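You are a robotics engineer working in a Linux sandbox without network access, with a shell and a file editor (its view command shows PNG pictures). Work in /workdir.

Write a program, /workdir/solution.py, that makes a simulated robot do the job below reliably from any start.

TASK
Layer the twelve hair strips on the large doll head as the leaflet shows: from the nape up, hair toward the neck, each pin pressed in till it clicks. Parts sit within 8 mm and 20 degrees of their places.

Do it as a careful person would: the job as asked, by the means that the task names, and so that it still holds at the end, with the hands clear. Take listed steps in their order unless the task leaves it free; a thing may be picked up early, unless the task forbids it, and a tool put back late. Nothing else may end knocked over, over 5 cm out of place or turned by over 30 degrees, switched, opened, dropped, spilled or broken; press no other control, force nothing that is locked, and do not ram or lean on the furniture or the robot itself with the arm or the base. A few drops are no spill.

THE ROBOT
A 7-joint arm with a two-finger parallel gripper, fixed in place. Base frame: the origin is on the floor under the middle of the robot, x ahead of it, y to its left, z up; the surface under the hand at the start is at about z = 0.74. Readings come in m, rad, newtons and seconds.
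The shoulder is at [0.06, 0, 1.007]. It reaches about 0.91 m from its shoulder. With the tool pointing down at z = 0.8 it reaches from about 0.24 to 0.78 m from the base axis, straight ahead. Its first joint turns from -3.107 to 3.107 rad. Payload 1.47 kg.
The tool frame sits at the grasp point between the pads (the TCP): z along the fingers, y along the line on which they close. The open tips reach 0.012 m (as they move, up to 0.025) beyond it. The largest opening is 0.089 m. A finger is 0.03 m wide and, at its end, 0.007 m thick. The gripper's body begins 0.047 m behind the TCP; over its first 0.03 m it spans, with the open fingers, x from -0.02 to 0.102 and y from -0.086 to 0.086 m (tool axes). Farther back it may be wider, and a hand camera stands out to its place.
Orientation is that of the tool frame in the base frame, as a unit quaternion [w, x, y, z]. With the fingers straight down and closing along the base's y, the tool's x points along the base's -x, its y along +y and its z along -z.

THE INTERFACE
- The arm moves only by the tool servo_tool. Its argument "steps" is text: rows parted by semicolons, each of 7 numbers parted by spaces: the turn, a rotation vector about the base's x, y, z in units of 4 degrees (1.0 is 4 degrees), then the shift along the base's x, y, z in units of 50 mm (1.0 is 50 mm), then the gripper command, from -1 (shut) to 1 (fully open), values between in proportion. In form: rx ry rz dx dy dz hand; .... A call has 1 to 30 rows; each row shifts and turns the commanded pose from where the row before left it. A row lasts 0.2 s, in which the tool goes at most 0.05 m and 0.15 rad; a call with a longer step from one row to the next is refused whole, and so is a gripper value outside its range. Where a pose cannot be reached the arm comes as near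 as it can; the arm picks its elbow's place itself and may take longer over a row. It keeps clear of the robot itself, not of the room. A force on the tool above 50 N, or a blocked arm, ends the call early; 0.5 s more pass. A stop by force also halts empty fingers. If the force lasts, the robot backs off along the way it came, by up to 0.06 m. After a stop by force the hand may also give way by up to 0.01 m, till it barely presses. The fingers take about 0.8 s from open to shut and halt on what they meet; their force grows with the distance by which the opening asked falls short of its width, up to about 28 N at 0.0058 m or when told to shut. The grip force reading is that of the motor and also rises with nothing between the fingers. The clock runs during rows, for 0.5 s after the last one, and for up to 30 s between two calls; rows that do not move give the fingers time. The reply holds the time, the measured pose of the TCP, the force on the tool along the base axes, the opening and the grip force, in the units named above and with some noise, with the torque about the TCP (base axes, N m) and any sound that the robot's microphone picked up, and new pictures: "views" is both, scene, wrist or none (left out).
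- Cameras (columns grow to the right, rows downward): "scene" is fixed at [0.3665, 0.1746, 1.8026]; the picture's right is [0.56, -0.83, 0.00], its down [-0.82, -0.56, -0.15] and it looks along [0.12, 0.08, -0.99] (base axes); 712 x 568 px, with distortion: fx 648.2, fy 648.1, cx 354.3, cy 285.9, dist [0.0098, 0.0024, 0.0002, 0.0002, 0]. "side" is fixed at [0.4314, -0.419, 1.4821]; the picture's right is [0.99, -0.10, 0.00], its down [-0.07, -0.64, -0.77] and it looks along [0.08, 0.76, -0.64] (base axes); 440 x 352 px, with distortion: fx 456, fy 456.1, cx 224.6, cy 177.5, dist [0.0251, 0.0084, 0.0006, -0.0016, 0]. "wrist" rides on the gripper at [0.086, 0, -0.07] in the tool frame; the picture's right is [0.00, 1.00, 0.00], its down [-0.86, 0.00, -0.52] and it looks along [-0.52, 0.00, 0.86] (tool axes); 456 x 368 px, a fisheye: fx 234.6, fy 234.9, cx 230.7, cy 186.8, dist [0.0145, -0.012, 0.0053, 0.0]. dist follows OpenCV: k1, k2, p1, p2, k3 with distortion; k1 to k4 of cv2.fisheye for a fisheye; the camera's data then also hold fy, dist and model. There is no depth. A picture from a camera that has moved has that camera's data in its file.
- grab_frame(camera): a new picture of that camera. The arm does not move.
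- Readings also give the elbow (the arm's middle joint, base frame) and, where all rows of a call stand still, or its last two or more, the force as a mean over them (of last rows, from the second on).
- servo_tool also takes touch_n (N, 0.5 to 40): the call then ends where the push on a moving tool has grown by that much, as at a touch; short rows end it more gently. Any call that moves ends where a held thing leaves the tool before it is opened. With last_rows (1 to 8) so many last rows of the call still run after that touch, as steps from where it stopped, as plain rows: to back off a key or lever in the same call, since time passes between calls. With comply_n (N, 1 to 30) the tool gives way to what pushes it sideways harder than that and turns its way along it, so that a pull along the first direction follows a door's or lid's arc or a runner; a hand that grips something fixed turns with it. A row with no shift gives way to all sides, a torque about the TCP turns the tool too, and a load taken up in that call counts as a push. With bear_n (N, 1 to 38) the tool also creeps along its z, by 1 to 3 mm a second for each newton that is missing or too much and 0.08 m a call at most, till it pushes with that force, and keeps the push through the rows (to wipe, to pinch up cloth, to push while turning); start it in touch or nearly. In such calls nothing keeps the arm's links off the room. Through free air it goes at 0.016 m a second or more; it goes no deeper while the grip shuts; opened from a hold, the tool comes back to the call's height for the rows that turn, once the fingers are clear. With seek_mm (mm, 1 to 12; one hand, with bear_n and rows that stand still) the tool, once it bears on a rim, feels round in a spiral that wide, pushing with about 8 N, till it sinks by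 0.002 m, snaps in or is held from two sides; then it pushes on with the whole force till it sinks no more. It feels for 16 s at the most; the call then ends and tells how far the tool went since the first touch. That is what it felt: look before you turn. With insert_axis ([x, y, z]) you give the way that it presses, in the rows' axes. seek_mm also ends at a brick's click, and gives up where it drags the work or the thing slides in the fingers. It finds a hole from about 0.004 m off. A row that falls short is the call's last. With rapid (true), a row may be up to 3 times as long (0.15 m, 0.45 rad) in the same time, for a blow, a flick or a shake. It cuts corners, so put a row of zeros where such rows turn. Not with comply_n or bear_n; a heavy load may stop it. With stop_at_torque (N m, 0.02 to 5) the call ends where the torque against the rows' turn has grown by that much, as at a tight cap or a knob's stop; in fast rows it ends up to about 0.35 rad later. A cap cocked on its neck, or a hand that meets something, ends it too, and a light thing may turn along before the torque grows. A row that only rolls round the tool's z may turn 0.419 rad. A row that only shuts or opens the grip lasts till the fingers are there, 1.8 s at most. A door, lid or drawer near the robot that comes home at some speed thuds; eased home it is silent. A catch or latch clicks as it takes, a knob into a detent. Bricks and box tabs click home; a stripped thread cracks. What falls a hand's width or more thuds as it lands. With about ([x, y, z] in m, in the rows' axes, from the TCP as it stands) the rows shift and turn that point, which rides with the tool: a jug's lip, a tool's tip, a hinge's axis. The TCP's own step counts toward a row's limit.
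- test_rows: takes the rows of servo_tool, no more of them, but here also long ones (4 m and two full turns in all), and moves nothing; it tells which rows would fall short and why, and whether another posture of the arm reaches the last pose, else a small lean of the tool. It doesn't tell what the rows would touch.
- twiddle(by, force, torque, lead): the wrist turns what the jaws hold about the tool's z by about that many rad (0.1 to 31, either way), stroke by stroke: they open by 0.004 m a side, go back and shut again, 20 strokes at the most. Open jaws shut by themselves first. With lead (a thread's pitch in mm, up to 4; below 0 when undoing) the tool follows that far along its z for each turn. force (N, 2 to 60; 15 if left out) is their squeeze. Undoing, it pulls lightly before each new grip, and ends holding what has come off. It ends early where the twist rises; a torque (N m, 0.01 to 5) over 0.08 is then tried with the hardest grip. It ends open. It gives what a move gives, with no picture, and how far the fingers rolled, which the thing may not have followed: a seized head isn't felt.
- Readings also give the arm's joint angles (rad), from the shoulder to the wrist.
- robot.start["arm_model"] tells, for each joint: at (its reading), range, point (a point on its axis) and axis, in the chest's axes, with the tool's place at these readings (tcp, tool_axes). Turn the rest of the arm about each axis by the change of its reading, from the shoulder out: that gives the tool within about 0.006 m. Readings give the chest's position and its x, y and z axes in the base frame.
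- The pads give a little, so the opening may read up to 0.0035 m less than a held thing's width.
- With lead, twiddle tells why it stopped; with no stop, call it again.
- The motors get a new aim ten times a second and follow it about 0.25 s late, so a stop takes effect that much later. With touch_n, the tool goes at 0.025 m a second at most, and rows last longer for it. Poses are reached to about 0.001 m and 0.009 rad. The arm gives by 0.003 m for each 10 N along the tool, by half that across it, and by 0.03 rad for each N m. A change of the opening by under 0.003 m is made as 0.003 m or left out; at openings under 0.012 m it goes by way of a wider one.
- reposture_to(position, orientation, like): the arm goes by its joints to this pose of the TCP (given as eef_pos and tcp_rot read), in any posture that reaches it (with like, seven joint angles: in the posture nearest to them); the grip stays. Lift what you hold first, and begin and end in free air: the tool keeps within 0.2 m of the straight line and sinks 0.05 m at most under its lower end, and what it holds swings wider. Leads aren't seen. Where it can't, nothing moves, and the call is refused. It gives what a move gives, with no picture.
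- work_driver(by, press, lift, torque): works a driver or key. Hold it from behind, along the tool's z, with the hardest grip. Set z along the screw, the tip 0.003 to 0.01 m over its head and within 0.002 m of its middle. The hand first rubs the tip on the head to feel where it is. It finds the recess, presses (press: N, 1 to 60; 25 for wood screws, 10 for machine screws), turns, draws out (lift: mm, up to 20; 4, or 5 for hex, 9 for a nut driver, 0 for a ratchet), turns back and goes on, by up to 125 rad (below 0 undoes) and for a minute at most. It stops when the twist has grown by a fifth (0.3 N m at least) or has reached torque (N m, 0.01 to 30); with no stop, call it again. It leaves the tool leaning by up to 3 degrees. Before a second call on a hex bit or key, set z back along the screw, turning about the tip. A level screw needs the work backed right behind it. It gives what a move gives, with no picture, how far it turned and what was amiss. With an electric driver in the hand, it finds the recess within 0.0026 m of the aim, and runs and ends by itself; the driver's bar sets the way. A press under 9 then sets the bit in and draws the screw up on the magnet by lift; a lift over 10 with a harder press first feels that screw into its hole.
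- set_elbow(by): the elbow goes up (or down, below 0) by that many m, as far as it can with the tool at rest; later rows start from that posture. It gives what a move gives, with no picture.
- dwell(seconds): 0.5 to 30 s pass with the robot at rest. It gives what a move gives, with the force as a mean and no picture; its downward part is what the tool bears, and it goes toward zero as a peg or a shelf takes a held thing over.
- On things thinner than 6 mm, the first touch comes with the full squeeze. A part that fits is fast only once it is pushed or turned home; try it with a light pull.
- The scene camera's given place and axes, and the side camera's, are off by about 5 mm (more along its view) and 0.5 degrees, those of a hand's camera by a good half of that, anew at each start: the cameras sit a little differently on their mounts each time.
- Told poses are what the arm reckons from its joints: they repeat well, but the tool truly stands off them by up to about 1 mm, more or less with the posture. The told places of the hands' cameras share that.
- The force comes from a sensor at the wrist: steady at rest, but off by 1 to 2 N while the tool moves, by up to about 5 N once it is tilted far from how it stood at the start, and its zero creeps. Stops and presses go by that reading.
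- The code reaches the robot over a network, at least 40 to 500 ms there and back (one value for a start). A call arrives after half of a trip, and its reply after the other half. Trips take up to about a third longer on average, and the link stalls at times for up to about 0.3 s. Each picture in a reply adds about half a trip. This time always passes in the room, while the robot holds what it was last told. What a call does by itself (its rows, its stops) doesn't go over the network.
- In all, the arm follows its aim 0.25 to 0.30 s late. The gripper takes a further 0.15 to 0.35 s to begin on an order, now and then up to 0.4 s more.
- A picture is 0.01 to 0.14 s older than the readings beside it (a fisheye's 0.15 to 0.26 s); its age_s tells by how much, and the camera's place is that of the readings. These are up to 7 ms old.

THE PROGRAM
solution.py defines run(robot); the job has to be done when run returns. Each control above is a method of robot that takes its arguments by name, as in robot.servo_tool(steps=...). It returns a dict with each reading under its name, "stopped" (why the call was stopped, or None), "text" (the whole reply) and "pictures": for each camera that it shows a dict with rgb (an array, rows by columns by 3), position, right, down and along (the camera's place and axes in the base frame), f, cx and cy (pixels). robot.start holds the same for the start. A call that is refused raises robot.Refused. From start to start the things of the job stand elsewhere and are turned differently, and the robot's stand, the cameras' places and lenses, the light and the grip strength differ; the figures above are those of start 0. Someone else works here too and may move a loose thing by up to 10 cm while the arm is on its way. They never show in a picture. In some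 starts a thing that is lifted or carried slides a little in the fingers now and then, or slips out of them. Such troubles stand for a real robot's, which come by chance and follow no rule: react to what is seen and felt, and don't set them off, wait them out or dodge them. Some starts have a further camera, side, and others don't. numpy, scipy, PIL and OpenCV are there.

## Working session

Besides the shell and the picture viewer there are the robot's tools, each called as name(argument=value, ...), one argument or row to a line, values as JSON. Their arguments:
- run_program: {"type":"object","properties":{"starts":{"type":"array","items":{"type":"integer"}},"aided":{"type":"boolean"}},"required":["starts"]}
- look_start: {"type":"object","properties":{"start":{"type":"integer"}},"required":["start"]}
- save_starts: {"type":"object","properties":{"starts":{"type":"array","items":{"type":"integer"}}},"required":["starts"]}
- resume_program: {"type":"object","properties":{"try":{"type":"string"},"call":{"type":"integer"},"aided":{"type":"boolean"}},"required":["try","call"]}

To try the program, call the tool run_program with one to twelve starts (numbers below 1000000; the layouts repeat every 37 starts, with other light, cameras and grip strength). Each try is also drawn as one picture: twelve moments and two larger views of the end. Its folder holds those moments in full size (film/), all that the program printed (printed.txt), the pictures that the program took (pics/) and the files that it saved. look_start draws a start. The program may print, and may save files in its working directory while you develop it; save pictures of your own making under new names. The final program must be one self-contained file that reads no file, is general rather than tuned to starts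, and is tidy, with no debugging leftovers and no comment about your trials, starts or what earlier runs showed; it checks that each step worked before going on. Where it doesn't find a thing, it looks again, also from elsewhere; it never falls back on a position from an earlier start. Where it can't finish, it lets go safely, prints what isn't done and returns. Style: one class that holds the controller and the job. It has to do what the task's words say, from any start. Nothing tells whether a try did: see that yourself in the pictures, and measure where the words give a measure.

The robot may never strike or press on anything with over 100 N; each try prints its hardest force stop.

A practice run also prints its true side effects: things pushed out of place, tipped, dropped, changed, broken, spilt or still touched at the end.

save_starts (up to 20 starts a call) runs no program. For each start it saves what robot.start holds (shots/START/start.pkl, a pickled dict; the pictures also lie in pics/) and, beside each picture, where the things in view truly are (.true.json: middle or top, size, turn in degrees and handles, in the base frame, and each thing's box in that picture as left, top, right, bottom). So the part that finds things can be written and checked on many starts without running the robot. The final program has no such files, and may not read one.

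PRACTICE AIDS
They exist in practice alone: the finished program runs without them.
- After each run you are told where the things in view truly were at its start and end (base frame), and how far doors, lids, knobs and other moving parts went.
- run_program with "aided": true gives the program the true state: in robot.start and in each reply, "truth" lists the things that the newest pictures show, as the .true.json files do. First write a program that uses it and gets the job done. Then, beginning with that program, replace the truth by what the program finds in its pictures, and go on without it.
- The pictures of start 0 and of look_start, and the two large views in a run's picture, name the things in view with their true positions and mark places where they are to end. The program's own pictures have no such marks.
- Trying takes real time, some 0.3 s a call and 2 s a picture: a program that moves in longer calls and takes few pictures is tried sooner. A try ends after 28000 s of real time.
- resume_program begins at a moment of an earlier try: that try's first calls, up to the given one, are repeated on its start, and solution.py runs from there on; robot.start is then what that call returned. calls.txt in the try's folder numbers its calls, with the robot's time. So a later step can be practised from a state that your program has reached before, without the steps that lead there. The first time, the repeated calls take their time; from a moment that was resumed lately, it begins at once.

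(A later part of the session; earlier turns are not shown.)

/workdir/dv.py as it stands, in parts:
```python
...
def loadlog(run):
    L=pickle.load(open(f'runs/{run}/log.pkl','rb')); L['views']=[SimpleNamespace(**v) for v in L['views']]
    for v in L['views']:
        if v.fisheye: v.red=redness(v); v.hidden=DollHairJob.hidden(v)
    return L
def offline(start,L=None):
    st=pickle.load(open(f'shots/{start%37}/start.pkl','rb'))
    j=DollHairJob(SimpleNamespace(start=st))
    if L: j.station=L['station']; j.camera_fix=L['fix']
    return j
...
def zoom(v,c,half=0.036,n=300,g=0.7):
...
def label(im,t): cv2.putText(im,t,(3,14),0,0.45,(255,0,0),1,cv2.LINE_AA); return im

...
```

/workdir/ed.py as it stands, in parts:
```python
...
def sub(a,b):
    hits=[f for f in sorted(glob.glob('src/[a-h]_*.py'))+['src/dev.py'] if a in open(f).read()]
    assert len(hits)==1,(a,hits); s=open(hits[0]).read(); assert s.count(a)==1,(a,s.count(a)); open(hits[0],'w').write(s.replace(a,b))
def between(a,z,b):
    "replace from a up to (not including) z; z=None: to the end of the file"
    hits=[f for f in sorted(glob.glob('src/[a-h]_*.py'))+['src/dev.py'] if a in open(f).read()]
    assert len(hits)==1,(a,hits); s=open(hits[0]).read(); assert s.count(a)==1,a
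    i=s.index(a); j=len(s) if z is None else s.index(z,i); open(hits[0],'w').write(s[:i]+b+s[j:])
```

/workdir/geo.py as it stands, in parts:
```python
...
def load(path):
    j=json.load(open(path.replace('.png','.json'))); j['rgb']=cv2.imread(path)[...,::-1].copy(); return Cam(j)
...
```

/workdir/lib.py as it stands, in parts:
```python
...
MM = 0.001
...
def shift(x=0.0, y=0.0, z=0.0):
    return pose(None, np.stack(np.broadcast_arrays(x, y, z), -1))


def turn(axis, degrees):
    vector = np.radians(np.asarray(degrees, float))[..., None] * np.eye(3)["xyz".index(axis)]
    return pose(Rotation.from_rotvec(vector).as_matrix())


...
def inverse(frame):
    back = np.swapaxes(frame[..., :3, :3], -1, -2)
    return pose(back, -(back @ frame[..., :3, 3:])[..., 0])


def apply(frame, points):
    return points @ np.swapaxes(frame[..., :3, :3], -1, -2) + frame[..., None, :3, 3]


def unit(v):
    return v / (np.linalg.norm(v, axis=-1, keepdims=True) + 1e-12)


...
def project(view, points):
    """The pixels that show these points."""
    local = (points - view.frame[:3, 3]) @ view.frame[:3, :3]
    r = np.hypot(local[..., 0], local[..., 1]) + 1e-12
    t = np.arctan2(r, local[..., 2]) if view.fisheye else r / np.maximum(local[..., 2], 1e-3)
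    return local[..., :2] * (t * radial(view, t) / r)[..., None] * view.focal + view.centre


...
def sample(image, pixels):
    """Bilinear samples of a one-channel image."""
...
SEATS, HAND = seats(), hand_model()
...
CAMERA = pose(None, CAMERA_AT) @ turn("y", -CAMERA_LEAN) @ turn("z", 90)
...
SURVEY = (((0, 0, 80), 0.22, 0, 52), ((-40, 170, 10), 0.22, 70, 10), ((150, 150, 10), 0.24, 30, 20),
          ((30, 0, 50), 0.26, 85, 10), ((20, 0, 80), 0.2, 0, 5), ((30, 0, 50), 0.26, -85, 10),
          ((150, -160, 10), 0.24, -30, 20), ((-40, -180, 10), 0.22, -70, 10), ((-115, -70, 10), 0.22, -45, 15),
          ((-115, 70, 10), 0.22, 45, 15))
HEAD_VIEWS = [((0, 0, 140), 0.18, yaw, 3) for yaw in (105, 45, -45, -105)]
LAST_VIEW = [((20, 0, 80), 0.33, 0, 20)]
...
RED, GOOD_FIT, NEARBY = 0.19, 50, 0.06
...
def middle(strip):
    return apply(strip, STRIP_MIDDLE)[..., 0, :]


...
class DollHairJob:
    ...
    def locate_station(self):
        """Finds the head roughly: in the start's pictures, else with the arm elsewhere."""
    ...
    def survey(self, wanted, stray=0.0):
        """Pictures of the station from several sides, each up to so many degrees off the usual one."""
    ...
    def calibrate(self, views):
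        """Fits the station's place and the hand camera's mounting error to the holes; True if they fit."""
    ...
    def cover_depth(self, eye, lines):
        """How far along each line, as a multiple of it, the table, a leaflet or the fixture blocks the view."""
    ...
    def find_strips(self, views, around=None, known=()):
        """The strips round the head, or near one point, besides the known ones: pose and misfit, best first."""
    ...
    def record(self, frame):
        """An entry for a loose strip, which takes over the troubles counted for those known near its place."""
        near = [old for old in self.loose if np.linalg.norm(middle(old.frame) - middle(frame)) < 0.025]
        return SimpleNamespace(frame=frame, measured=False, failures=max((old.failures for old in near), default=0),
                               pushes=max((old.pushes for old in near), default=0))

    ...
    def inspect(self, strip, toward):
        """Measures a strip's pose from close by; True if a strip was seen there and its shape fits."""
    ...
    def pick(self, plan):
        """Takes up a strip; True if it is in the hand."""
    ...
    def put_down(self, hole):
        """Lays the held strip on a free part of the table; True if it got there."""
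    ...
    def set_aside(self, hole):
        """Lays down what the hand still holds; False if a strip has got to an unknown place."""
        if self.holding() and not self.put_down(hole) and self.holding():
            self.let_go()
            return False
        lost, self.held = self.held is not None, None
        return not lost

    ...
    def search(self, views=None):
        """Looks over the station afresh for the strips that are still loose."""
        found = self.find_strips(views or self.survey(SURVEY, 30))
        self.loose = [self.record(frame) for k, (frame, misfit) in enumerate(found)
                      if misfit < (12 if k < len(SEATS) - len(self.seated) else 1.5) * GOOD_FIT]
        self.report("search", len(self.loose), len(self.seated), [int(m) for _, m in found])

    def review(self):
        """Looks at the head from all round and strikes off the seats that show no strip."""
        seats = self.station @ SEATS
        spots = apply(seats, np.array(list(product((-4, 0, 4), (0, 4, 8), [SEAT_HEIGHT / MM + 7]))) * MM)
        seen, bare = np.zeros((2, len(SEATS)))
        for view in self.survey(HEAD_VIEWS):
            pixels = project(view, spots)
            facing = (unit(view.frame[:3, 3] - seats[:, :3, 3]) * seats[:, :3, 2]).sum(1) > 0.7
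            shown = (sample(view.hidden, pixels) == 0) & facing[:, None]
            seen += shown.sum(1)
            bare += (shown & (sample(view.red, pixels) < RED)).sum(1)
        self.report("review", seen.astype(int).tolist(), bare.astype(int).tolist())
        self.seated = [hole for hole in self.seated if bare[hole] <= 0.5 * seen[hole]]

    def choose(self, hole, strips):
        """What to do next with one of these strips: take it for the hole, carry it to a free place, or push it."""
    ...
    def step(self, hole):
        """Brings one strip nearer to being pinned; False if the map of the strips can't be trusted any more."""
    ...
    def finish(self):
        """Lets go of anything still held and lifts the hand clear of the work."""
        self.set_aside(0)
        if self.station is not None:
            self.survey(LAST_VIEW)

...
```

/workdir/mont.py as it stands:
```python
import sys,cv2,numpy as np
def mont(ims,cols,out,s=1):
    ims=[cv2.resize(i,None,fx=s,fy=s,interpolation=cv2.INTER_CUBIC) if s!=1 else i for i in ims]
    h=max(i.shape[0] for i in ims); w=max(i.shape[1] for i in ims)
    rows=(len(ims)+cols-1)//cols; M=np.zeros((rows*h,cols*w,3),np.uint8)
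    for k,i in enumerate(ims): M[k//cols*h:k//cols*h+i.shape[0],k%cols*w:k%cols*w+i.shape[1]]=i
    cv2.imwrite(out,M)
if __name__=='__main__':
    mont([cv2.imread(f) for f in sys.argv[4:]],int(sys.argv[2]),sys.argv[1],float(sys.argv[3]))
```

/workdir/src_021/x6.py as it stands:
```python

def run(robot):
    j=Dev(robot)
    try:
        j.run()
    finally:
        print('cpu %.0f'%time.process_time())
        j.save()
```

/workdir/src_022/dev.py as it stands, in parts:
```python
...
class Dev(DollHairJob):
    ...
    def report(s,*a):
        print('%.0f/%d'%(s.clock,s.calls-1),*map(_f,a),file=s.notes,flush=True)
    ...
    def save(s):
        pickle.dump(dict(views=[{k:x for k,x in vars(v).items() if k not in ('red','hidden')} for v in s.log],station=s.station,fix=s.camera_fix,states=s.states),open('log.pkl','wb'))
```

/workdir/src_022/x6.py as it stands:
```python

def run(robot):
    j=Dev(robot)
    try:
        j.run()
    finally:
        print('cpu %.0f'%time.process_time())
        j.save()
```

View /workdir/runs/028_start159/film.png

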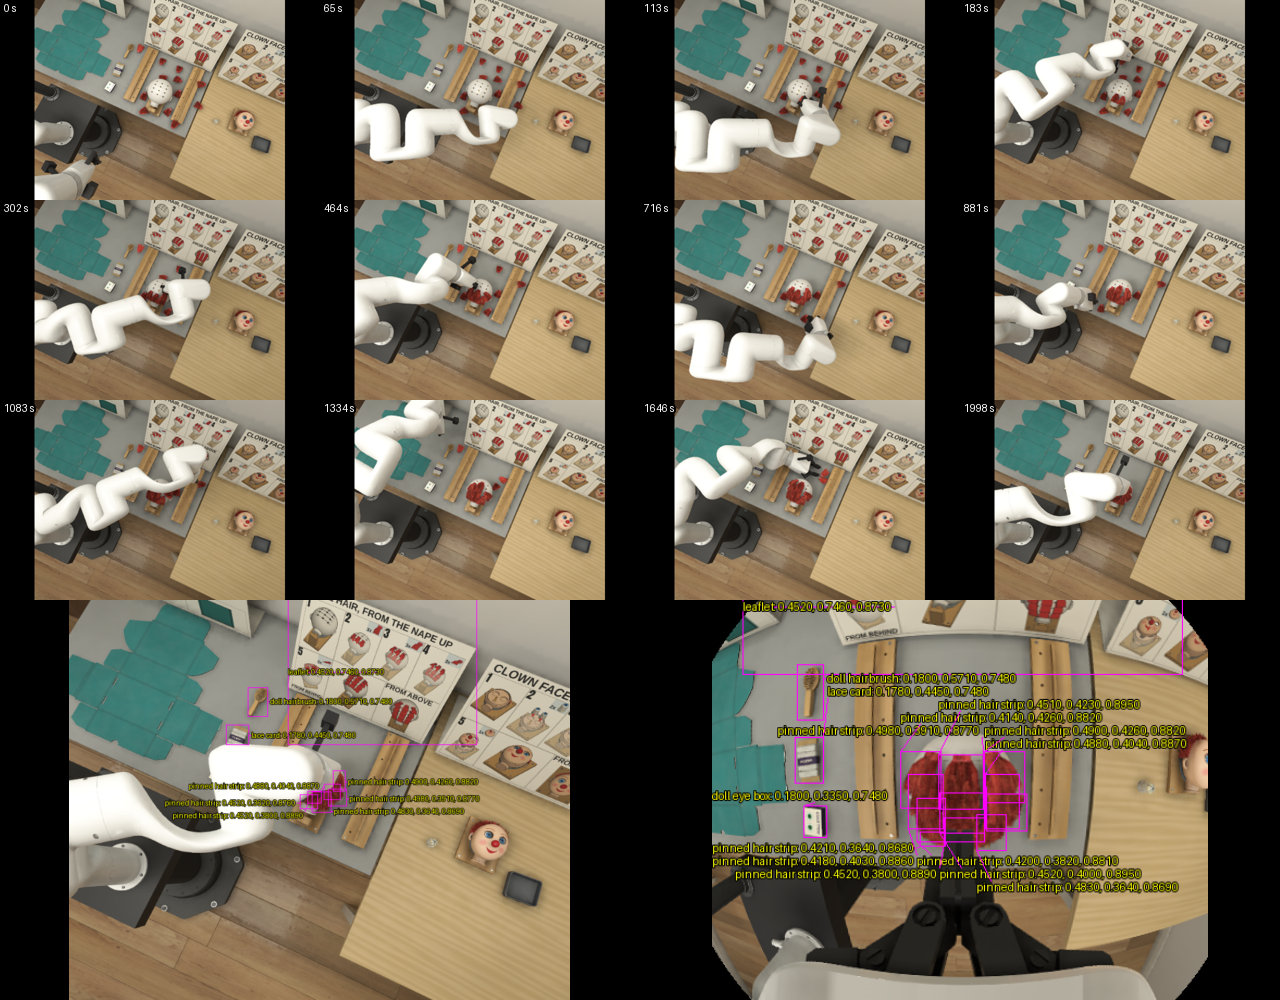

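```bash
cd /workdir && cat > t65.py <<'EOF'
from dv import *
L=loadlog('028_start159'); S=L['station']; c=apply(S,np.array([[-5,-25,140]])*MM)[0]
V=[v for v in L['views'] if v.fisheye]
def ok(v):
    d=c-v.frame[:3,3]; return unit(d)@v.frame[:3,2]>0.8 and -unit(d)[2]>0.6 and np.linalg.norm(d)<0.3 and v.held is None
V=[v for v in V if ok(v)]; print([(v.call,int(v.clock)) for v in V])
V=[V[i] for i in np.linspace(0,len(V)-1,8).astype(int)]
ims=[label(zoom(v,c,0.075,300)[0],'%d s'%v.clock) for v in V]
cv2.imwrite('v/a.png',np.vstack([np.hstack(ims[:4]),np.hstack(ims[4:])]))
EOF
OMP_NUM_THREADS=1 python t65.py
```

```text
[(7, 1344), (16, 1355), (19, 1360), (24, 1366), (107, 1506), (113, 1513), (117, 1518), (123, 1525), (127, 1531), (140, 1546), (142, 1550), (145, 1554), (371, 1975), (375, 1980), (380, 1987), (384, 1992), (388, 1997)]
```

View /workdir/v/a.png

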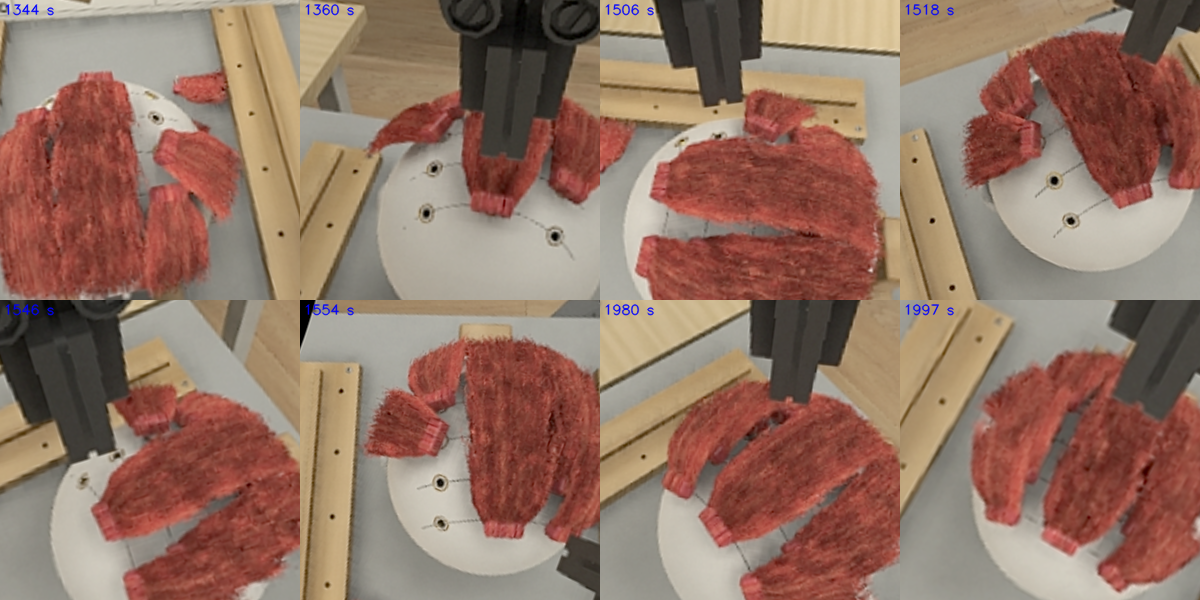

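```bash
cd /workdir && python - <<'EOF'
from ed import *
sub("""        self.seated = [hole for hole in self.seated if bare[hole] <= 0.5 * seen[hole]]
""","""        self.seated = [hole for hole in self.seated if bare[hole] <= 0.5 * seen[hole]]
        self.latched = min(self.latched, len(self.seated))
""")
EOF
cat > src/x9.py <<'EOF'

def run(robot):
    j=Dev(robot)
    try:
        j.locate_station(); V=j.survey(SURVEY); j.calibrate(V); j.search(V)
        for spot,yaws in (((255,262),(-90,-60,-120)),((300,270),range(0,360,30)),((120,-275),range(0,360,30))):
            hole=len(j.seated)
            for _ in range(4):
                p=j.choose(hole,j.loose)
                if p.grasp is not None and j.inspect(p.strip,p.start):
                    p=j.choose(hole,[p.strip])
                    if p and p.grasp is not None and j.pick(p): break
            x,y,a=np.array(list(product(spot[0]+np.array([-8,0,8]),spot[1]+np.array([-8,0,8]),yaws))).T
            j.places=(j.station@shift(x*MM,y*MM)@turn('z',a)@shift(y=-19*MM),np.zeros(len(x)))
            ok=j.put_down(hole); j.places=None; j.report('PLANTED',spot,ok)
            if not ok: j.set_aside(hole); continue
            j.search(); c=apply(j.station,np.array([[*spot,5]])*MM)[0]
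            st=min(j.loose,key=lambda s:np.linalg.norm(middle(s.frame)-c)); j.report('FOUND',(apply(inverse(j.station),middle(st.frame)[None])[0]*1e3).round().tolist())
            rest=[s for s in j.loose if s is not st]; choose=j.choose
            j.choose=lambda h,S:choose(h,[s for s in S if all(s is not r for r in rest)] or S)
            for _ in range(6):
                if len(j.seated)>hole: break
                if not j.step(hole): j.search()
            del j.choose
        j.finish()
    finally: j.save()
EOF
./mk.sh src/dev.py src/x9.py
```

```text
(no output)
```

run_program(
  starts=[159,8,20],
)

```text
start 159: the program ran to its end; ended at 680 s after 369 calls; force stops 0; side effects: none; picture: runs/029_start159/film.png
truly, at the start (base frame, m): pinned hair strip middle [0.235, 0.608, 0.751], turned 0.0 degrees; pinned hair strip middle [0.385, 0.591, 0.744], turned -178.0 degrees; pinned hair strip middle [0.429, 0.506, 0.744], turned -58.0 degrees; pinned hair strip middle [0.375, 0.367, 0.744], turned 2.0 degrees; pinned hair strip middle [0.533, 0.342, 0.744], turned -22.0 degrees; pinned hair strip middle [0.543, 0.458, 0.744], turned -9.0 degrees; pinned hair strip middle [0.592, 0.291, 0.751], turned 169.0 degrees; pinned hair strip middle [0.51, 0.529, 0.744], turned -101.0 degrees; pinned hair strip middle [0.491, 0.588, 0.744], turned -180.0 degrees; pinned hair strip middle [0.409, 0.287, 0.75], turned 138.0 degrees; pinned hair strip middle [0.673, 0.44, 0.744], turned -107.0 degrees; pinned hair strip middle [0.641, 0.558, 0.751], turned -66.0 degrees
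truly, at the end (base frame, m): pinned hair strip middle [0.235, 0.608, 0.751], turned 0.0 degrees; pinned hair strip middle [0.421, 0.364, 0.869], turned -14.0 degrees; pinned hair strip middle [0.429, 0.506, 0.744], turned -58.0 degrees; pinned hair strip middle [0.375, 0.367, 0.744], turned 2.0 degrees; pinned hair strip middle [0.533, 0.342, 0.744], turned -22.0 degrees; pinned hair strip middle [0.543, 0.458, 0.744], turned -9.0 degrees; pinned hair strip middle [0.483, 0.364, 0.869], turned 14.0 degrees; pinned hair strip middle [0.51, 0.529, 0.744], turned -101.0 degrees; pinned hair strip middle [0.493, 0.59, 0.744], turned -179.0 degrees; pinned hair strip middle [0.409, 0.287, 0.75], turned 138.0 degrees; pinned hair strip middle [0.452, 0.362, 0.876], turned -1.0 degrees; pinned hair strip middle [0.641, 0.558, 0.751], turned -66.0 degrees; doll eye box middle [0.18, 0.335, 0.748], turned 84.0 degrees; lace card middle [0.178, 0.445, 0.748], turned 93.0 degrees; leaflet middle [0.452, 0.746, 0.873], turned 0.0 degrees; doll hairbrush middle [0.18, 0.571, 0.748], turned 88.0 degrees
truly, parts that move: teal mailer right inner wall turns from 90 (shut) to 0 (open) degrees: 0 at the start, 0 to 0 on the way, 0 at the end; teal mailer right lid wing turns from 90 (shut) to 0 (open) degrees: 0 at the start, 0 to 0 on the way, 0 at the end; teal mailer right back ear turns from 90 (shut) to 0 (open) degrees: 0 at the start, 0 to 0 on the way, 0 at the end; teal mailer tuck flap turns from 90 (shut) to 0 (open) degrees: -0 at the start, -0 to -0 on the way, -0 at the end

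start 8: the program ran to its end; ended at 800 s after 384 calls; force stops 0; side effects: none; picture: runs/029_start8/film.png
truly, at the start (base frame, m): pinned hair strip middle [0.512, -0.372, 0.744], turned 106.0 degrees; pinned hair strip middle [0.194, -0.481, 0.751], turned -40.0 degrees; pinned hair strip middle [0.354, -0.21, 0.744], turned 132.0 degrees; pinned hair strip middle [0.308, -0.146, 0.744], turned -131.0 degrees; pinned hair strip middle [0.393, -0.445, 0.744], turned 77.0 degrees; pinned hair strip middle [0.05, -0.489, 0.751], turned -91.0 degrees; pinned hair strip middle [0.098, -0.382, 0.751], turned -9.0 degrees; pinned hair strip middle [0.023, -0.408, 0.751], turned 50.0 degrees; pinned hair strip middle [0.335, -0.491, 0.744], turned 119.0 degrees; pinned hair strip middle [0.131, -0.584, 0.744], turned -21.0 degrees; pinned hair strip middle [0.301, -0.437, 0.744], turned 0.0 degrees; pinned hair strip middle [0.286, -0.563, 0.751], turned -54.0 degrees; cracked eye middle [-0.028, -0.594, 0.757], turned -135.0 degrees
truly, at the end (base frame, m): pinned hair strip middle [0.184, -0.327, 0.876], turned -137.0 degrees; pinned hair strip middle [0.194, -0.481, 0.751], turned -40.0 degrees; pinned hair strip middle [0.354, -0.21, 0.744], turned 132.0 degrees; pinned hair strip middle [0.308, -0.146, 0.744], turned -131.0 degrees; pinned hair strip middle [0.616, -0.34, 0.744], turned 12.0 degrees; pinned hair strip middle [0.05, -0.489, 0.751], turned -91.0 degrees; pinned hair strip middle [0.098, -0.382, 0.751], turned -9.0 degrees; pinned hair strip middle [0.023, -0.408, 0.751], turned 50.0 degrees; pinned hair strip middle [0.207, -0.308, 0.869], turned -149.0 degrees; pinned hair strip middle [0.131, -0.584, 0.744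], turned -21.0 degrees; pinned hair strip middle [0.301, -0.437, 0.744], turned 0.0 degrees; pinned hair strip middle [0.164, -0.352, 0.868], turned -120.0 degrees; doll eye box middle [0.357, -0.117, 0.748], turned -51.0 degrees; lace card middle [0.436, -0.193, 0.748], turned -42.0 degrees; leaflet middle [0.455, -0.6, 0.873], turned -135.0 degrees
truly, parts that move: teal mailer right inner wall turns from 90 (shut) to 0 (open) degrees: 0 at the start, 0 to 0 on the way, 0 at the end; teal mailer right lid wing turns from 90 (shut) to 0 (open) degrees: 0 at the start, 0 to 0 on the way, 0 at the end; teal mailer right back ear turns from 90 (shut) to 0 (open) degrees: 0 at the start, 0 to 0 on the way, 0 at the end; teal mailer right wall top turns from 90 (shut) to 0 (open) degrees: 0 at the start, 0 to 0 on the way, 0 at the end

start 20: the program ran to its end; ended at 590 s after 279 calls; force stops 0; side effects: none; picture: runs/029_start20/film.png
truly, at the start (base frame, m): pinned hair strip middle [0.332, 0.433, 0.744], turned 135.0 degrees; pinned hair strip middle [0.536, 0.397, 0.751], turned 49.0 degrees; pinned hair strip middle [0.41, 0.424, 0.744], turned -133.0 degrees; pinned hair strip middle [0.442, 0.475, 0.744], turned -89.0 degrees; pinned hair strip middle [0.266, 0.391, 0.748], turned -79.0 degrees; pinned hair strip middle [0.122, 0.388, 0.744], turned 162.0 degrees; pinned hair strip middle [0.471, 0.193, 0.744], turned 126.0 degrees; pinned hair strip middle [0.317, 0.225, 0.744], turned 123.0 degrees; pinned hair strip middle [0.213, 0.318, 0.744], turned 157.0 degrees; pinned hair strip middle [0.586, 0.268, 0.744], turned -30.0 degrees; pinned hair strip middle [0.266, 0.553, 0.744], turned 110.0 degrees; pinned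 hair strip middle [0.426, 0.314, 0.744], turned 4.0 degrees; cracked eye middle [0.559, 0.078, 0.757], turned -45.0 degrees; face plate middle [0.686, 0.028, 0.818], turned -45.0 degrees
truly, at the end (base frame, m): pinned hair strip middle [0.332, 0.433, 0.744], turned 135.0 degrees; pinned hair strip middle [0.316, 0.27, 0.868], turned -30.0 degrees; pinned hair strip middle [0.41, 0.424, 0.744], turned -133.0 degrees; pinned hair strip middle [0.442, 0.475, 0.744], turned -89.0 degrees; pinned hair strip middle [0.266, 0.391, 0.748], turned -79.0 degrees; pinned hair strip middle [0.122, 0.388, 0.744], turned 162.0 degrees; pinned hair strip middle [0.471, 0.193, 0.744], turned 126.0 degrees; pinned hair strip middle [0.317, 0.225, 0.744], turned 123.0 degrees; pinned hair strip middle [0.213, 0.318, 0.744], turned 157.0 degrees; pinned hair strip middle [0.292, 0.29, 0.876], turned -45.0 degrees; pinned hair strip middle [0.266, 0.553, 0.744], turned 110.0 degrees; pinned hair strip middle [0.426, 0.314, 0.744], turned 4.0 degrees; doll eye box middle [0.081, 0.463, 0.748], turned 39.0 degrees; lace card middle [0.158, 0.542, 0.748], turned 48.0 degrees; leaflet middle [0.568, 0.556, 0.873], turned -45.0 degrees; doll hairbrush middle [0.248, 0.63, 0.748], turned 43.0 degrees
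truly, parts that move: teal mailer right inner wall turns from 90 (shut) to 0 (open) degrees: 0 at the start, 0 to 0 on the way, 0 at the end; teal mailer right lid wing turns from 90 (shut) to 0 (open) degrees: 0 at the start, 0 to 0 on the way, 0 at the end; teal mailer right back ear turns from 90 (shut) to 0 (open) degrees: 0 at the start, 0 to 0 on the way, 0 at the end
```

```bash
cd /workdir && for s in 159 8 20; do echo == $s; grep "PLANT\|FOUND\|search\|PIN\|CARRY\|PUSH\|STOP\|failed\|blocked\|nearby" runs/029_start$s/notes.txt | grep -v "it sank" | sed 's/mm//g' | cut -c1-130; done
```

```text
== 159
41/31 search 12 0 [25, 26, 27, 28, 29, 29, 29, 29, 30, 30, 32, 32]
109/57 PLANTED (255, 262) True
152/86 search 12 0 [20, 23, 25, 25, 26, 30, 30, 33, 33, 33, 35, 37]
152/86 FOUND [262.0, 268.0, 4.0]
187/97 PIN 0 at [263, 269, 4] hair 1 tilt 17 fails 0 hand 3,-4 cost 1.7 lean -14
290/155 PLANTED (300, 270) True
331/183 search 11 1 [18, 19, 21, 23, 24, 25, 26, 27, 27, 28, 31]
331/183 FOUND [288.0, 311.0, 4.0]
369/196 CARRY at [288, 312, 4] hair -56 tilt 17 fails 0 hand 9,2 cost 0.8 end skew 7
423/224 PIN 1 at [150, 14, 4] hair 60 tilt 17 fails 0 hand 17,-4 cost 0.0 lean -0
512/275 PLANTED (120, -275) True
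553/304 search 10 2 [20, 23, 24, 25, 26, 26, 26, 27, 28, 29]
553/304 FOUND [91.0, -246.0, 4.0]
585/314 CARRY at [91, -247, 4] hair -34 tilt 17 fails 0 hand 20,-2 cost 2.1 end skew 0
633/339 PIN 2 at [164, 31, 4] hair -91 tilt 17 fails 0 hand 10,-4 cost 2.0 lean -7
== 8
50/29 search 12 0 [27, 30, 33, 34, 34, 36, 37, 37, 38, 39, 39, 41]
124/57 PLANTED (255, 262) True
181/89 search 12 0 [21, 25, 28, 31, 31, 34, 35, 35, 36, 39, 44, 46]
181/89 FOUND [258.0, 269.0, 4.0]
223/96 CARRY at [259, 270, 4] hair -1 tilt 18 fails 0 hand 10,-1 cost 5.3 end skew 0
282/123 PIN 0 at [121, -59, 4] hair -148 tilt 18 fails 0 hand 18,-0 cost 0.1 lean 0
381/177 PLANTED (300, 270) True
446/212 search 10 1 [26, 27, 27, 30, 30, 30, 38, 38, 44, 48]
446/212 FOUND [215.0, 200.0, 4.0]
490/225 CARRY at [216, 200, 4] hair 62 tilt 18 fails 0 hand -25,11 cost 7.7 end skew 14
544/252 PIN 1 at [148, 58, 4] hair -1 tilt 18 fails 0 hand 18,1 cost 0.3 lean -0
651/302 PLANTED (120, -275) True
709/336 search 10 2 [28, 30, 32, 33, 33, 34, 36, 38, 41, 49]
709/336 FOUND [129.0, -281.0, 4.0]
748/346 PIN 2 at [131, -281, 4] hair -148 tilt 18 fails 0 hand 11,-0 cost 0.6 lean -7
== 20
47/23 search 12 0 [24, 24, 25, 26, 27, 27, 28, 29, 30, 36, 38, 39]
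108/43 PLANTED (255, 262) False
192/78 PLANTED (300, 270) True
244/108 search 12 0 [21, 24, 24, 26, 26, 27, 28, 29, 29, 30, 30, 34]
244/108 FOUND [268.0, 297.0, 4.0]
275/117 CARRY at [268, 298, 4] hair -26 tilt 18 fails 0 hand 49,-0 cost 1.9 end skew 0
345/155 PIN 0 at [180, -43, 4] hair -91 tilt 18 fails 0 hand 18,-1 cost 0.0 lean -0
444/206 PLANTED (120, -275) True
500/237 search 11 1 [19, 23, 25, 25, 29, 33, 35, 36, 36, 38, 41]
500/237 FOUND [122.0, -273.0, 4.0]
536/249 PIN 1 at [123, -274, 4] hair -148 tilt 18 fails 0 hand 11,1 cost 0.4 lean -7
```

```bash
cd /workdir && cat > t66.py <<'EOF'
from dv import *
L=loadlog('029_start8'); j=offline(8,L); c=np.array([0.616,-0.34,0.747]); print(apply(inverse(j.station),c[None])*1e3)
for lo,hi in ((177,212),(302,336)):
    for v in L['views']:
        if lo<v.call<=hi and v.fisheye:
            e=v.frame[:3,3]; p=project(v,c[None]); print(v.call,(apply(inverse(j.station),e[None])[0]*1e3).round(),p[0].round(),'hid',sample(v.hidden,p),'cover',j.cover_depth(e,(c-e)[None]).round(2),'red',sample(v.red,p).round(2))
EOF
OMP_NUM_THREADS=1 python t66.py; cat t57.py
```

```text
[[266.9924 297.1973   7.    ]]
185 [-112.  121.  223.] [ -9. 216.] hid [1.] cover [1.03] red [0.02]
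190 [-38. 179. 229.] [438.  43.] hid [1.] cover [1.03] red [0.43]
194 [143. 146. 248.] [147.  25.] hid [0.] cover [1.03] red [0.39]
198 [ 70.  85. 290.] [ 302. -113.] hid [1.] cover [1.02] red [0.04]
200 [ 72.  23. 311.] [120. -69.] hid [1.] cover [1.02] red [0.]
202 [ -2. -87. 291.] [176. 305.] hid [1.] cover [1.02] red [0.35]
204 [ 122. -157.  247.] [-28. 153.] hid [1.] cover [1.03] red [0.02]
206 [ -41. -196.  227.] [ 83. 383.] hid [1.] cover [1.03] red [0.02]
210 [-96. -87. 228.] [-50. 122.] hid [1.] cover [1.03] red [0.]
212 [-103.  103.  226.] [430. -56.] hid [1.] cover [1.03] red [-0.03]
307 [-109.  -10.  315.] [106.  55.] hid [0.] cover [1.02] red [0.41]
309 [-17. 196. 226.] [359. -70.] hid [1.] cover [1.03] red [0.]
313 [205. 161. 242.] [119.  23.] hid [0.] cover [1.03] red [0.39]
318 [ 35.   6. 308.] [264. -62.] hid [1.] cover [1.02] red [0.05]
322 [ 67. -28. 312.] [ 15. 118.] hid [0.] cover [1.02] red [0.42]
326 [ 13. -37. 305.] [177. 335.] hid [1.] cover [1.02] red [0.04]
330 [ 141. -156.  248.] [-15. 244.] hid [1.] cover [1.03] red [-0.]
332 [ -36. -216.  225.] [ 67. 356.] hid [1.] cover [1.03] red [0.01]
334 [-97. -83. 228.] [-48.  99.] hid [1.] cover [1.03] red [0.]
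336 [-109.   72.  229.] [ 224. -114.] hid [1.] cover [1.03] red [0.05]
import sys; sys.path.insert(0,'/tmp')
import lib_old, final, pickle, numpy as np
from types import SimpleNamespace
for n in ('CARRYING','PINNING','TURNING'):
    a,b=getattr(lib_old,n),getattr(final,n); print(n,len(a),len(b),len(a)==len(b) and (np.allclose(a.tool,b.tool),np.allclose(a.cost,b.cost)))
print(np.allclose(lib_old.HAND,final.HAND))
from final import *
lay=pickle.load(open('lay.pkl','rb')); bad=[]
for s in range(37):
    j=DollHairJob(SimpleNamespace(start=pickle.load(open(f'shots/{s}/start.pkl','rb')))); j.station=lay[s]['station']; j.seated=list(range(12)); j.opening=j.width=0
    got=[]; j.go=lambda t:got.append(t) or True; j.look=lambda:None; j.set_opening=lambda o:None
    j.survey(LAST_VIEW); n=len(got); j.survey(HEAD_VIEWS)
    print(s,n,len(got)-n,(apply(inverse(j.station),got[0][None,:3,3])[0]*1e3).round().astype(int).tolist(),end='; ')
```

```bash
cd /workdir && python - <<'EOF'
from ed import *
sub("""HEAD_VIEWS = [""","""OUTSKIRTS = (((290, 290, 10), 0.26, 25, 25), ((200, 290, 10), 0.26, 60, 20), ((20, 290, 10), 0.26, 80, 15),
             ((200, -290, 10), 0.26, -30, 25), ((90, -290, 10), 0.26, -60, 20), ((-60, -290, 10), 0.26, -80, 15))
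HEAD_VIEWS = [""")
between('''        """Looks over the station afresh for the strips that are still loose."""''','''        self.report("search"''','''        """Looks over the station afresh for the strips that are still loose, and further out if some are missing."""
        views, wanted = views or self.survey(SURVEY, 30), len(SEATS) - len(self.seated)
        found = self.find_strips(views)
        if sum(misfit < 12 * GOOD_FIT for _, misfit in found) < wanted:
            found = self.find_strips(views + self.survey(OUTSKIRTS, 30))
        self.loose = [self.record(frame) for k, (frame, misfit) in enumerate(found)
                      if misfit < (12 if k < wanted else 1.5) * GOOD_FIT]
''')
EOF
./mk.sh src/dev.py src/x6.py; cat > t67.py <<'EOF'
from dv import *
lay=pickle.load(open('lay.pkl','rb')); L=loadlog('029_start8'); v0=[v for v in L['views'] if v.fisheye][3]
x,y=np.meshgrid(np.arange(330,-160,-30),np.arange(330,-331,-30),indexing='ij'); tot=np.zeros((2,)+x.shape); n=[]; cnt=np.zeros(x.shape)
for s in range(37):
    j=offline(s); j.station=lay[s]['station']; j.opening=j.width=0; j.chance=np.random.default_rng(s)
    got=[]; j.go=lambda t:got.append(t) or True; j.look=lambda:None; j.set_opening=lambda o:None
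    j.survey(SURVEY,30); a=len(got); j.survey(OUTSKIRTS,30); n.append((a,len(got)-a))
    cells=apply(j.station,np.stack([x,y,0*x+8],-1).reshape(-1,3)*MM); seen=[]
    for t in got:
        v=SimpleNamespace(**vars(v0)); v.frame=t@CAMERA; e=v.frame[:3,3]
        seen.append((sample(v.hidden,project(v,cells))==0)&(j.cover_depth(e,cells-e)>1))
    ok=(np.linalg.norm(cells[:,:2]-[0.06,0],axis=1)<0.82).reshape(x.shape); cnt+=ok
    tot[0]+=(np.sum(seen[:a],0)>=2).reshape(x.shape)*ok; tot[1]+=(np.sum(seen,0)>=2).reshape(x.shape)*ok
print(n)
for r in range(len(x)): print('%4d'%x[r,0],''.join('%d'%min(9,10*t/max(c,1)) for t,c in zip(tot[0][r],cnt[r])),'  ',''.join('%d'%min(9,10*t/max(c,1)) for t,c in zip(tot[1][r],cnt[r])))
EOF
OMP_NUM_THREADS=1 python t67.py
```

```text
[(10, 6), (10, 6), (10, 6), (10, 6), (10, 6), (10, 6), (10, 6), (10, 6), (10, 6), (10, 6), (10, 6), (10, 6), (10, 6), (10, 6), (10, 6), (10, 6), (10, 6), (10, 6), (10, 3), (10, 5), (10, 6), (10, 6), (10, 6), (10, 6), (10, 5), (10, 6), (10, 6), (10, 6), (10, 6), (10, 6), (10, 6), (10, 6), (10, 6), (10, 5), (10, 6), (10, 6), (10, 6)]
 330 56100000000000000000000    99990000000000000000000
 300 78800000000000000000000    99990000000000000000000
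 270 89990000000000000000000    99990000000000000000000
 240 89999999999999999999999    99999999999999999999999
 210 99999700999999900899999    99999900999999900999999
 180 99999900999999900999999    99999900999999900999999
 150 99999900999999900999999    99999900999999900999999
 120 99999900999999900999999    99999900999999900999999
  90 99999900999999900999999    99999900999999900999999
  60 99999900999999900999999    99999900999999900999999
  30 99999900980009900999999    99999900980009900999999
   0 99999900990008900999999    99999900990009900999999
 -30 99999900980008900999999    99999900980008900999999
 -60 99999900990009900999999    99999900990009900999999
 -90 99999900990009900999999    99999900990009900999999
-120 99999999999699999999999    99999999999699999999999
-150 99999999999799999999999    99999999999899999999999
```

```bash
cd /workdir && ./mk.sh src/dev.py src/x6.py && cp solution.py sol_030.py && rm -rf src_030 && cp -r src src_030
```

```text
(no output)
```

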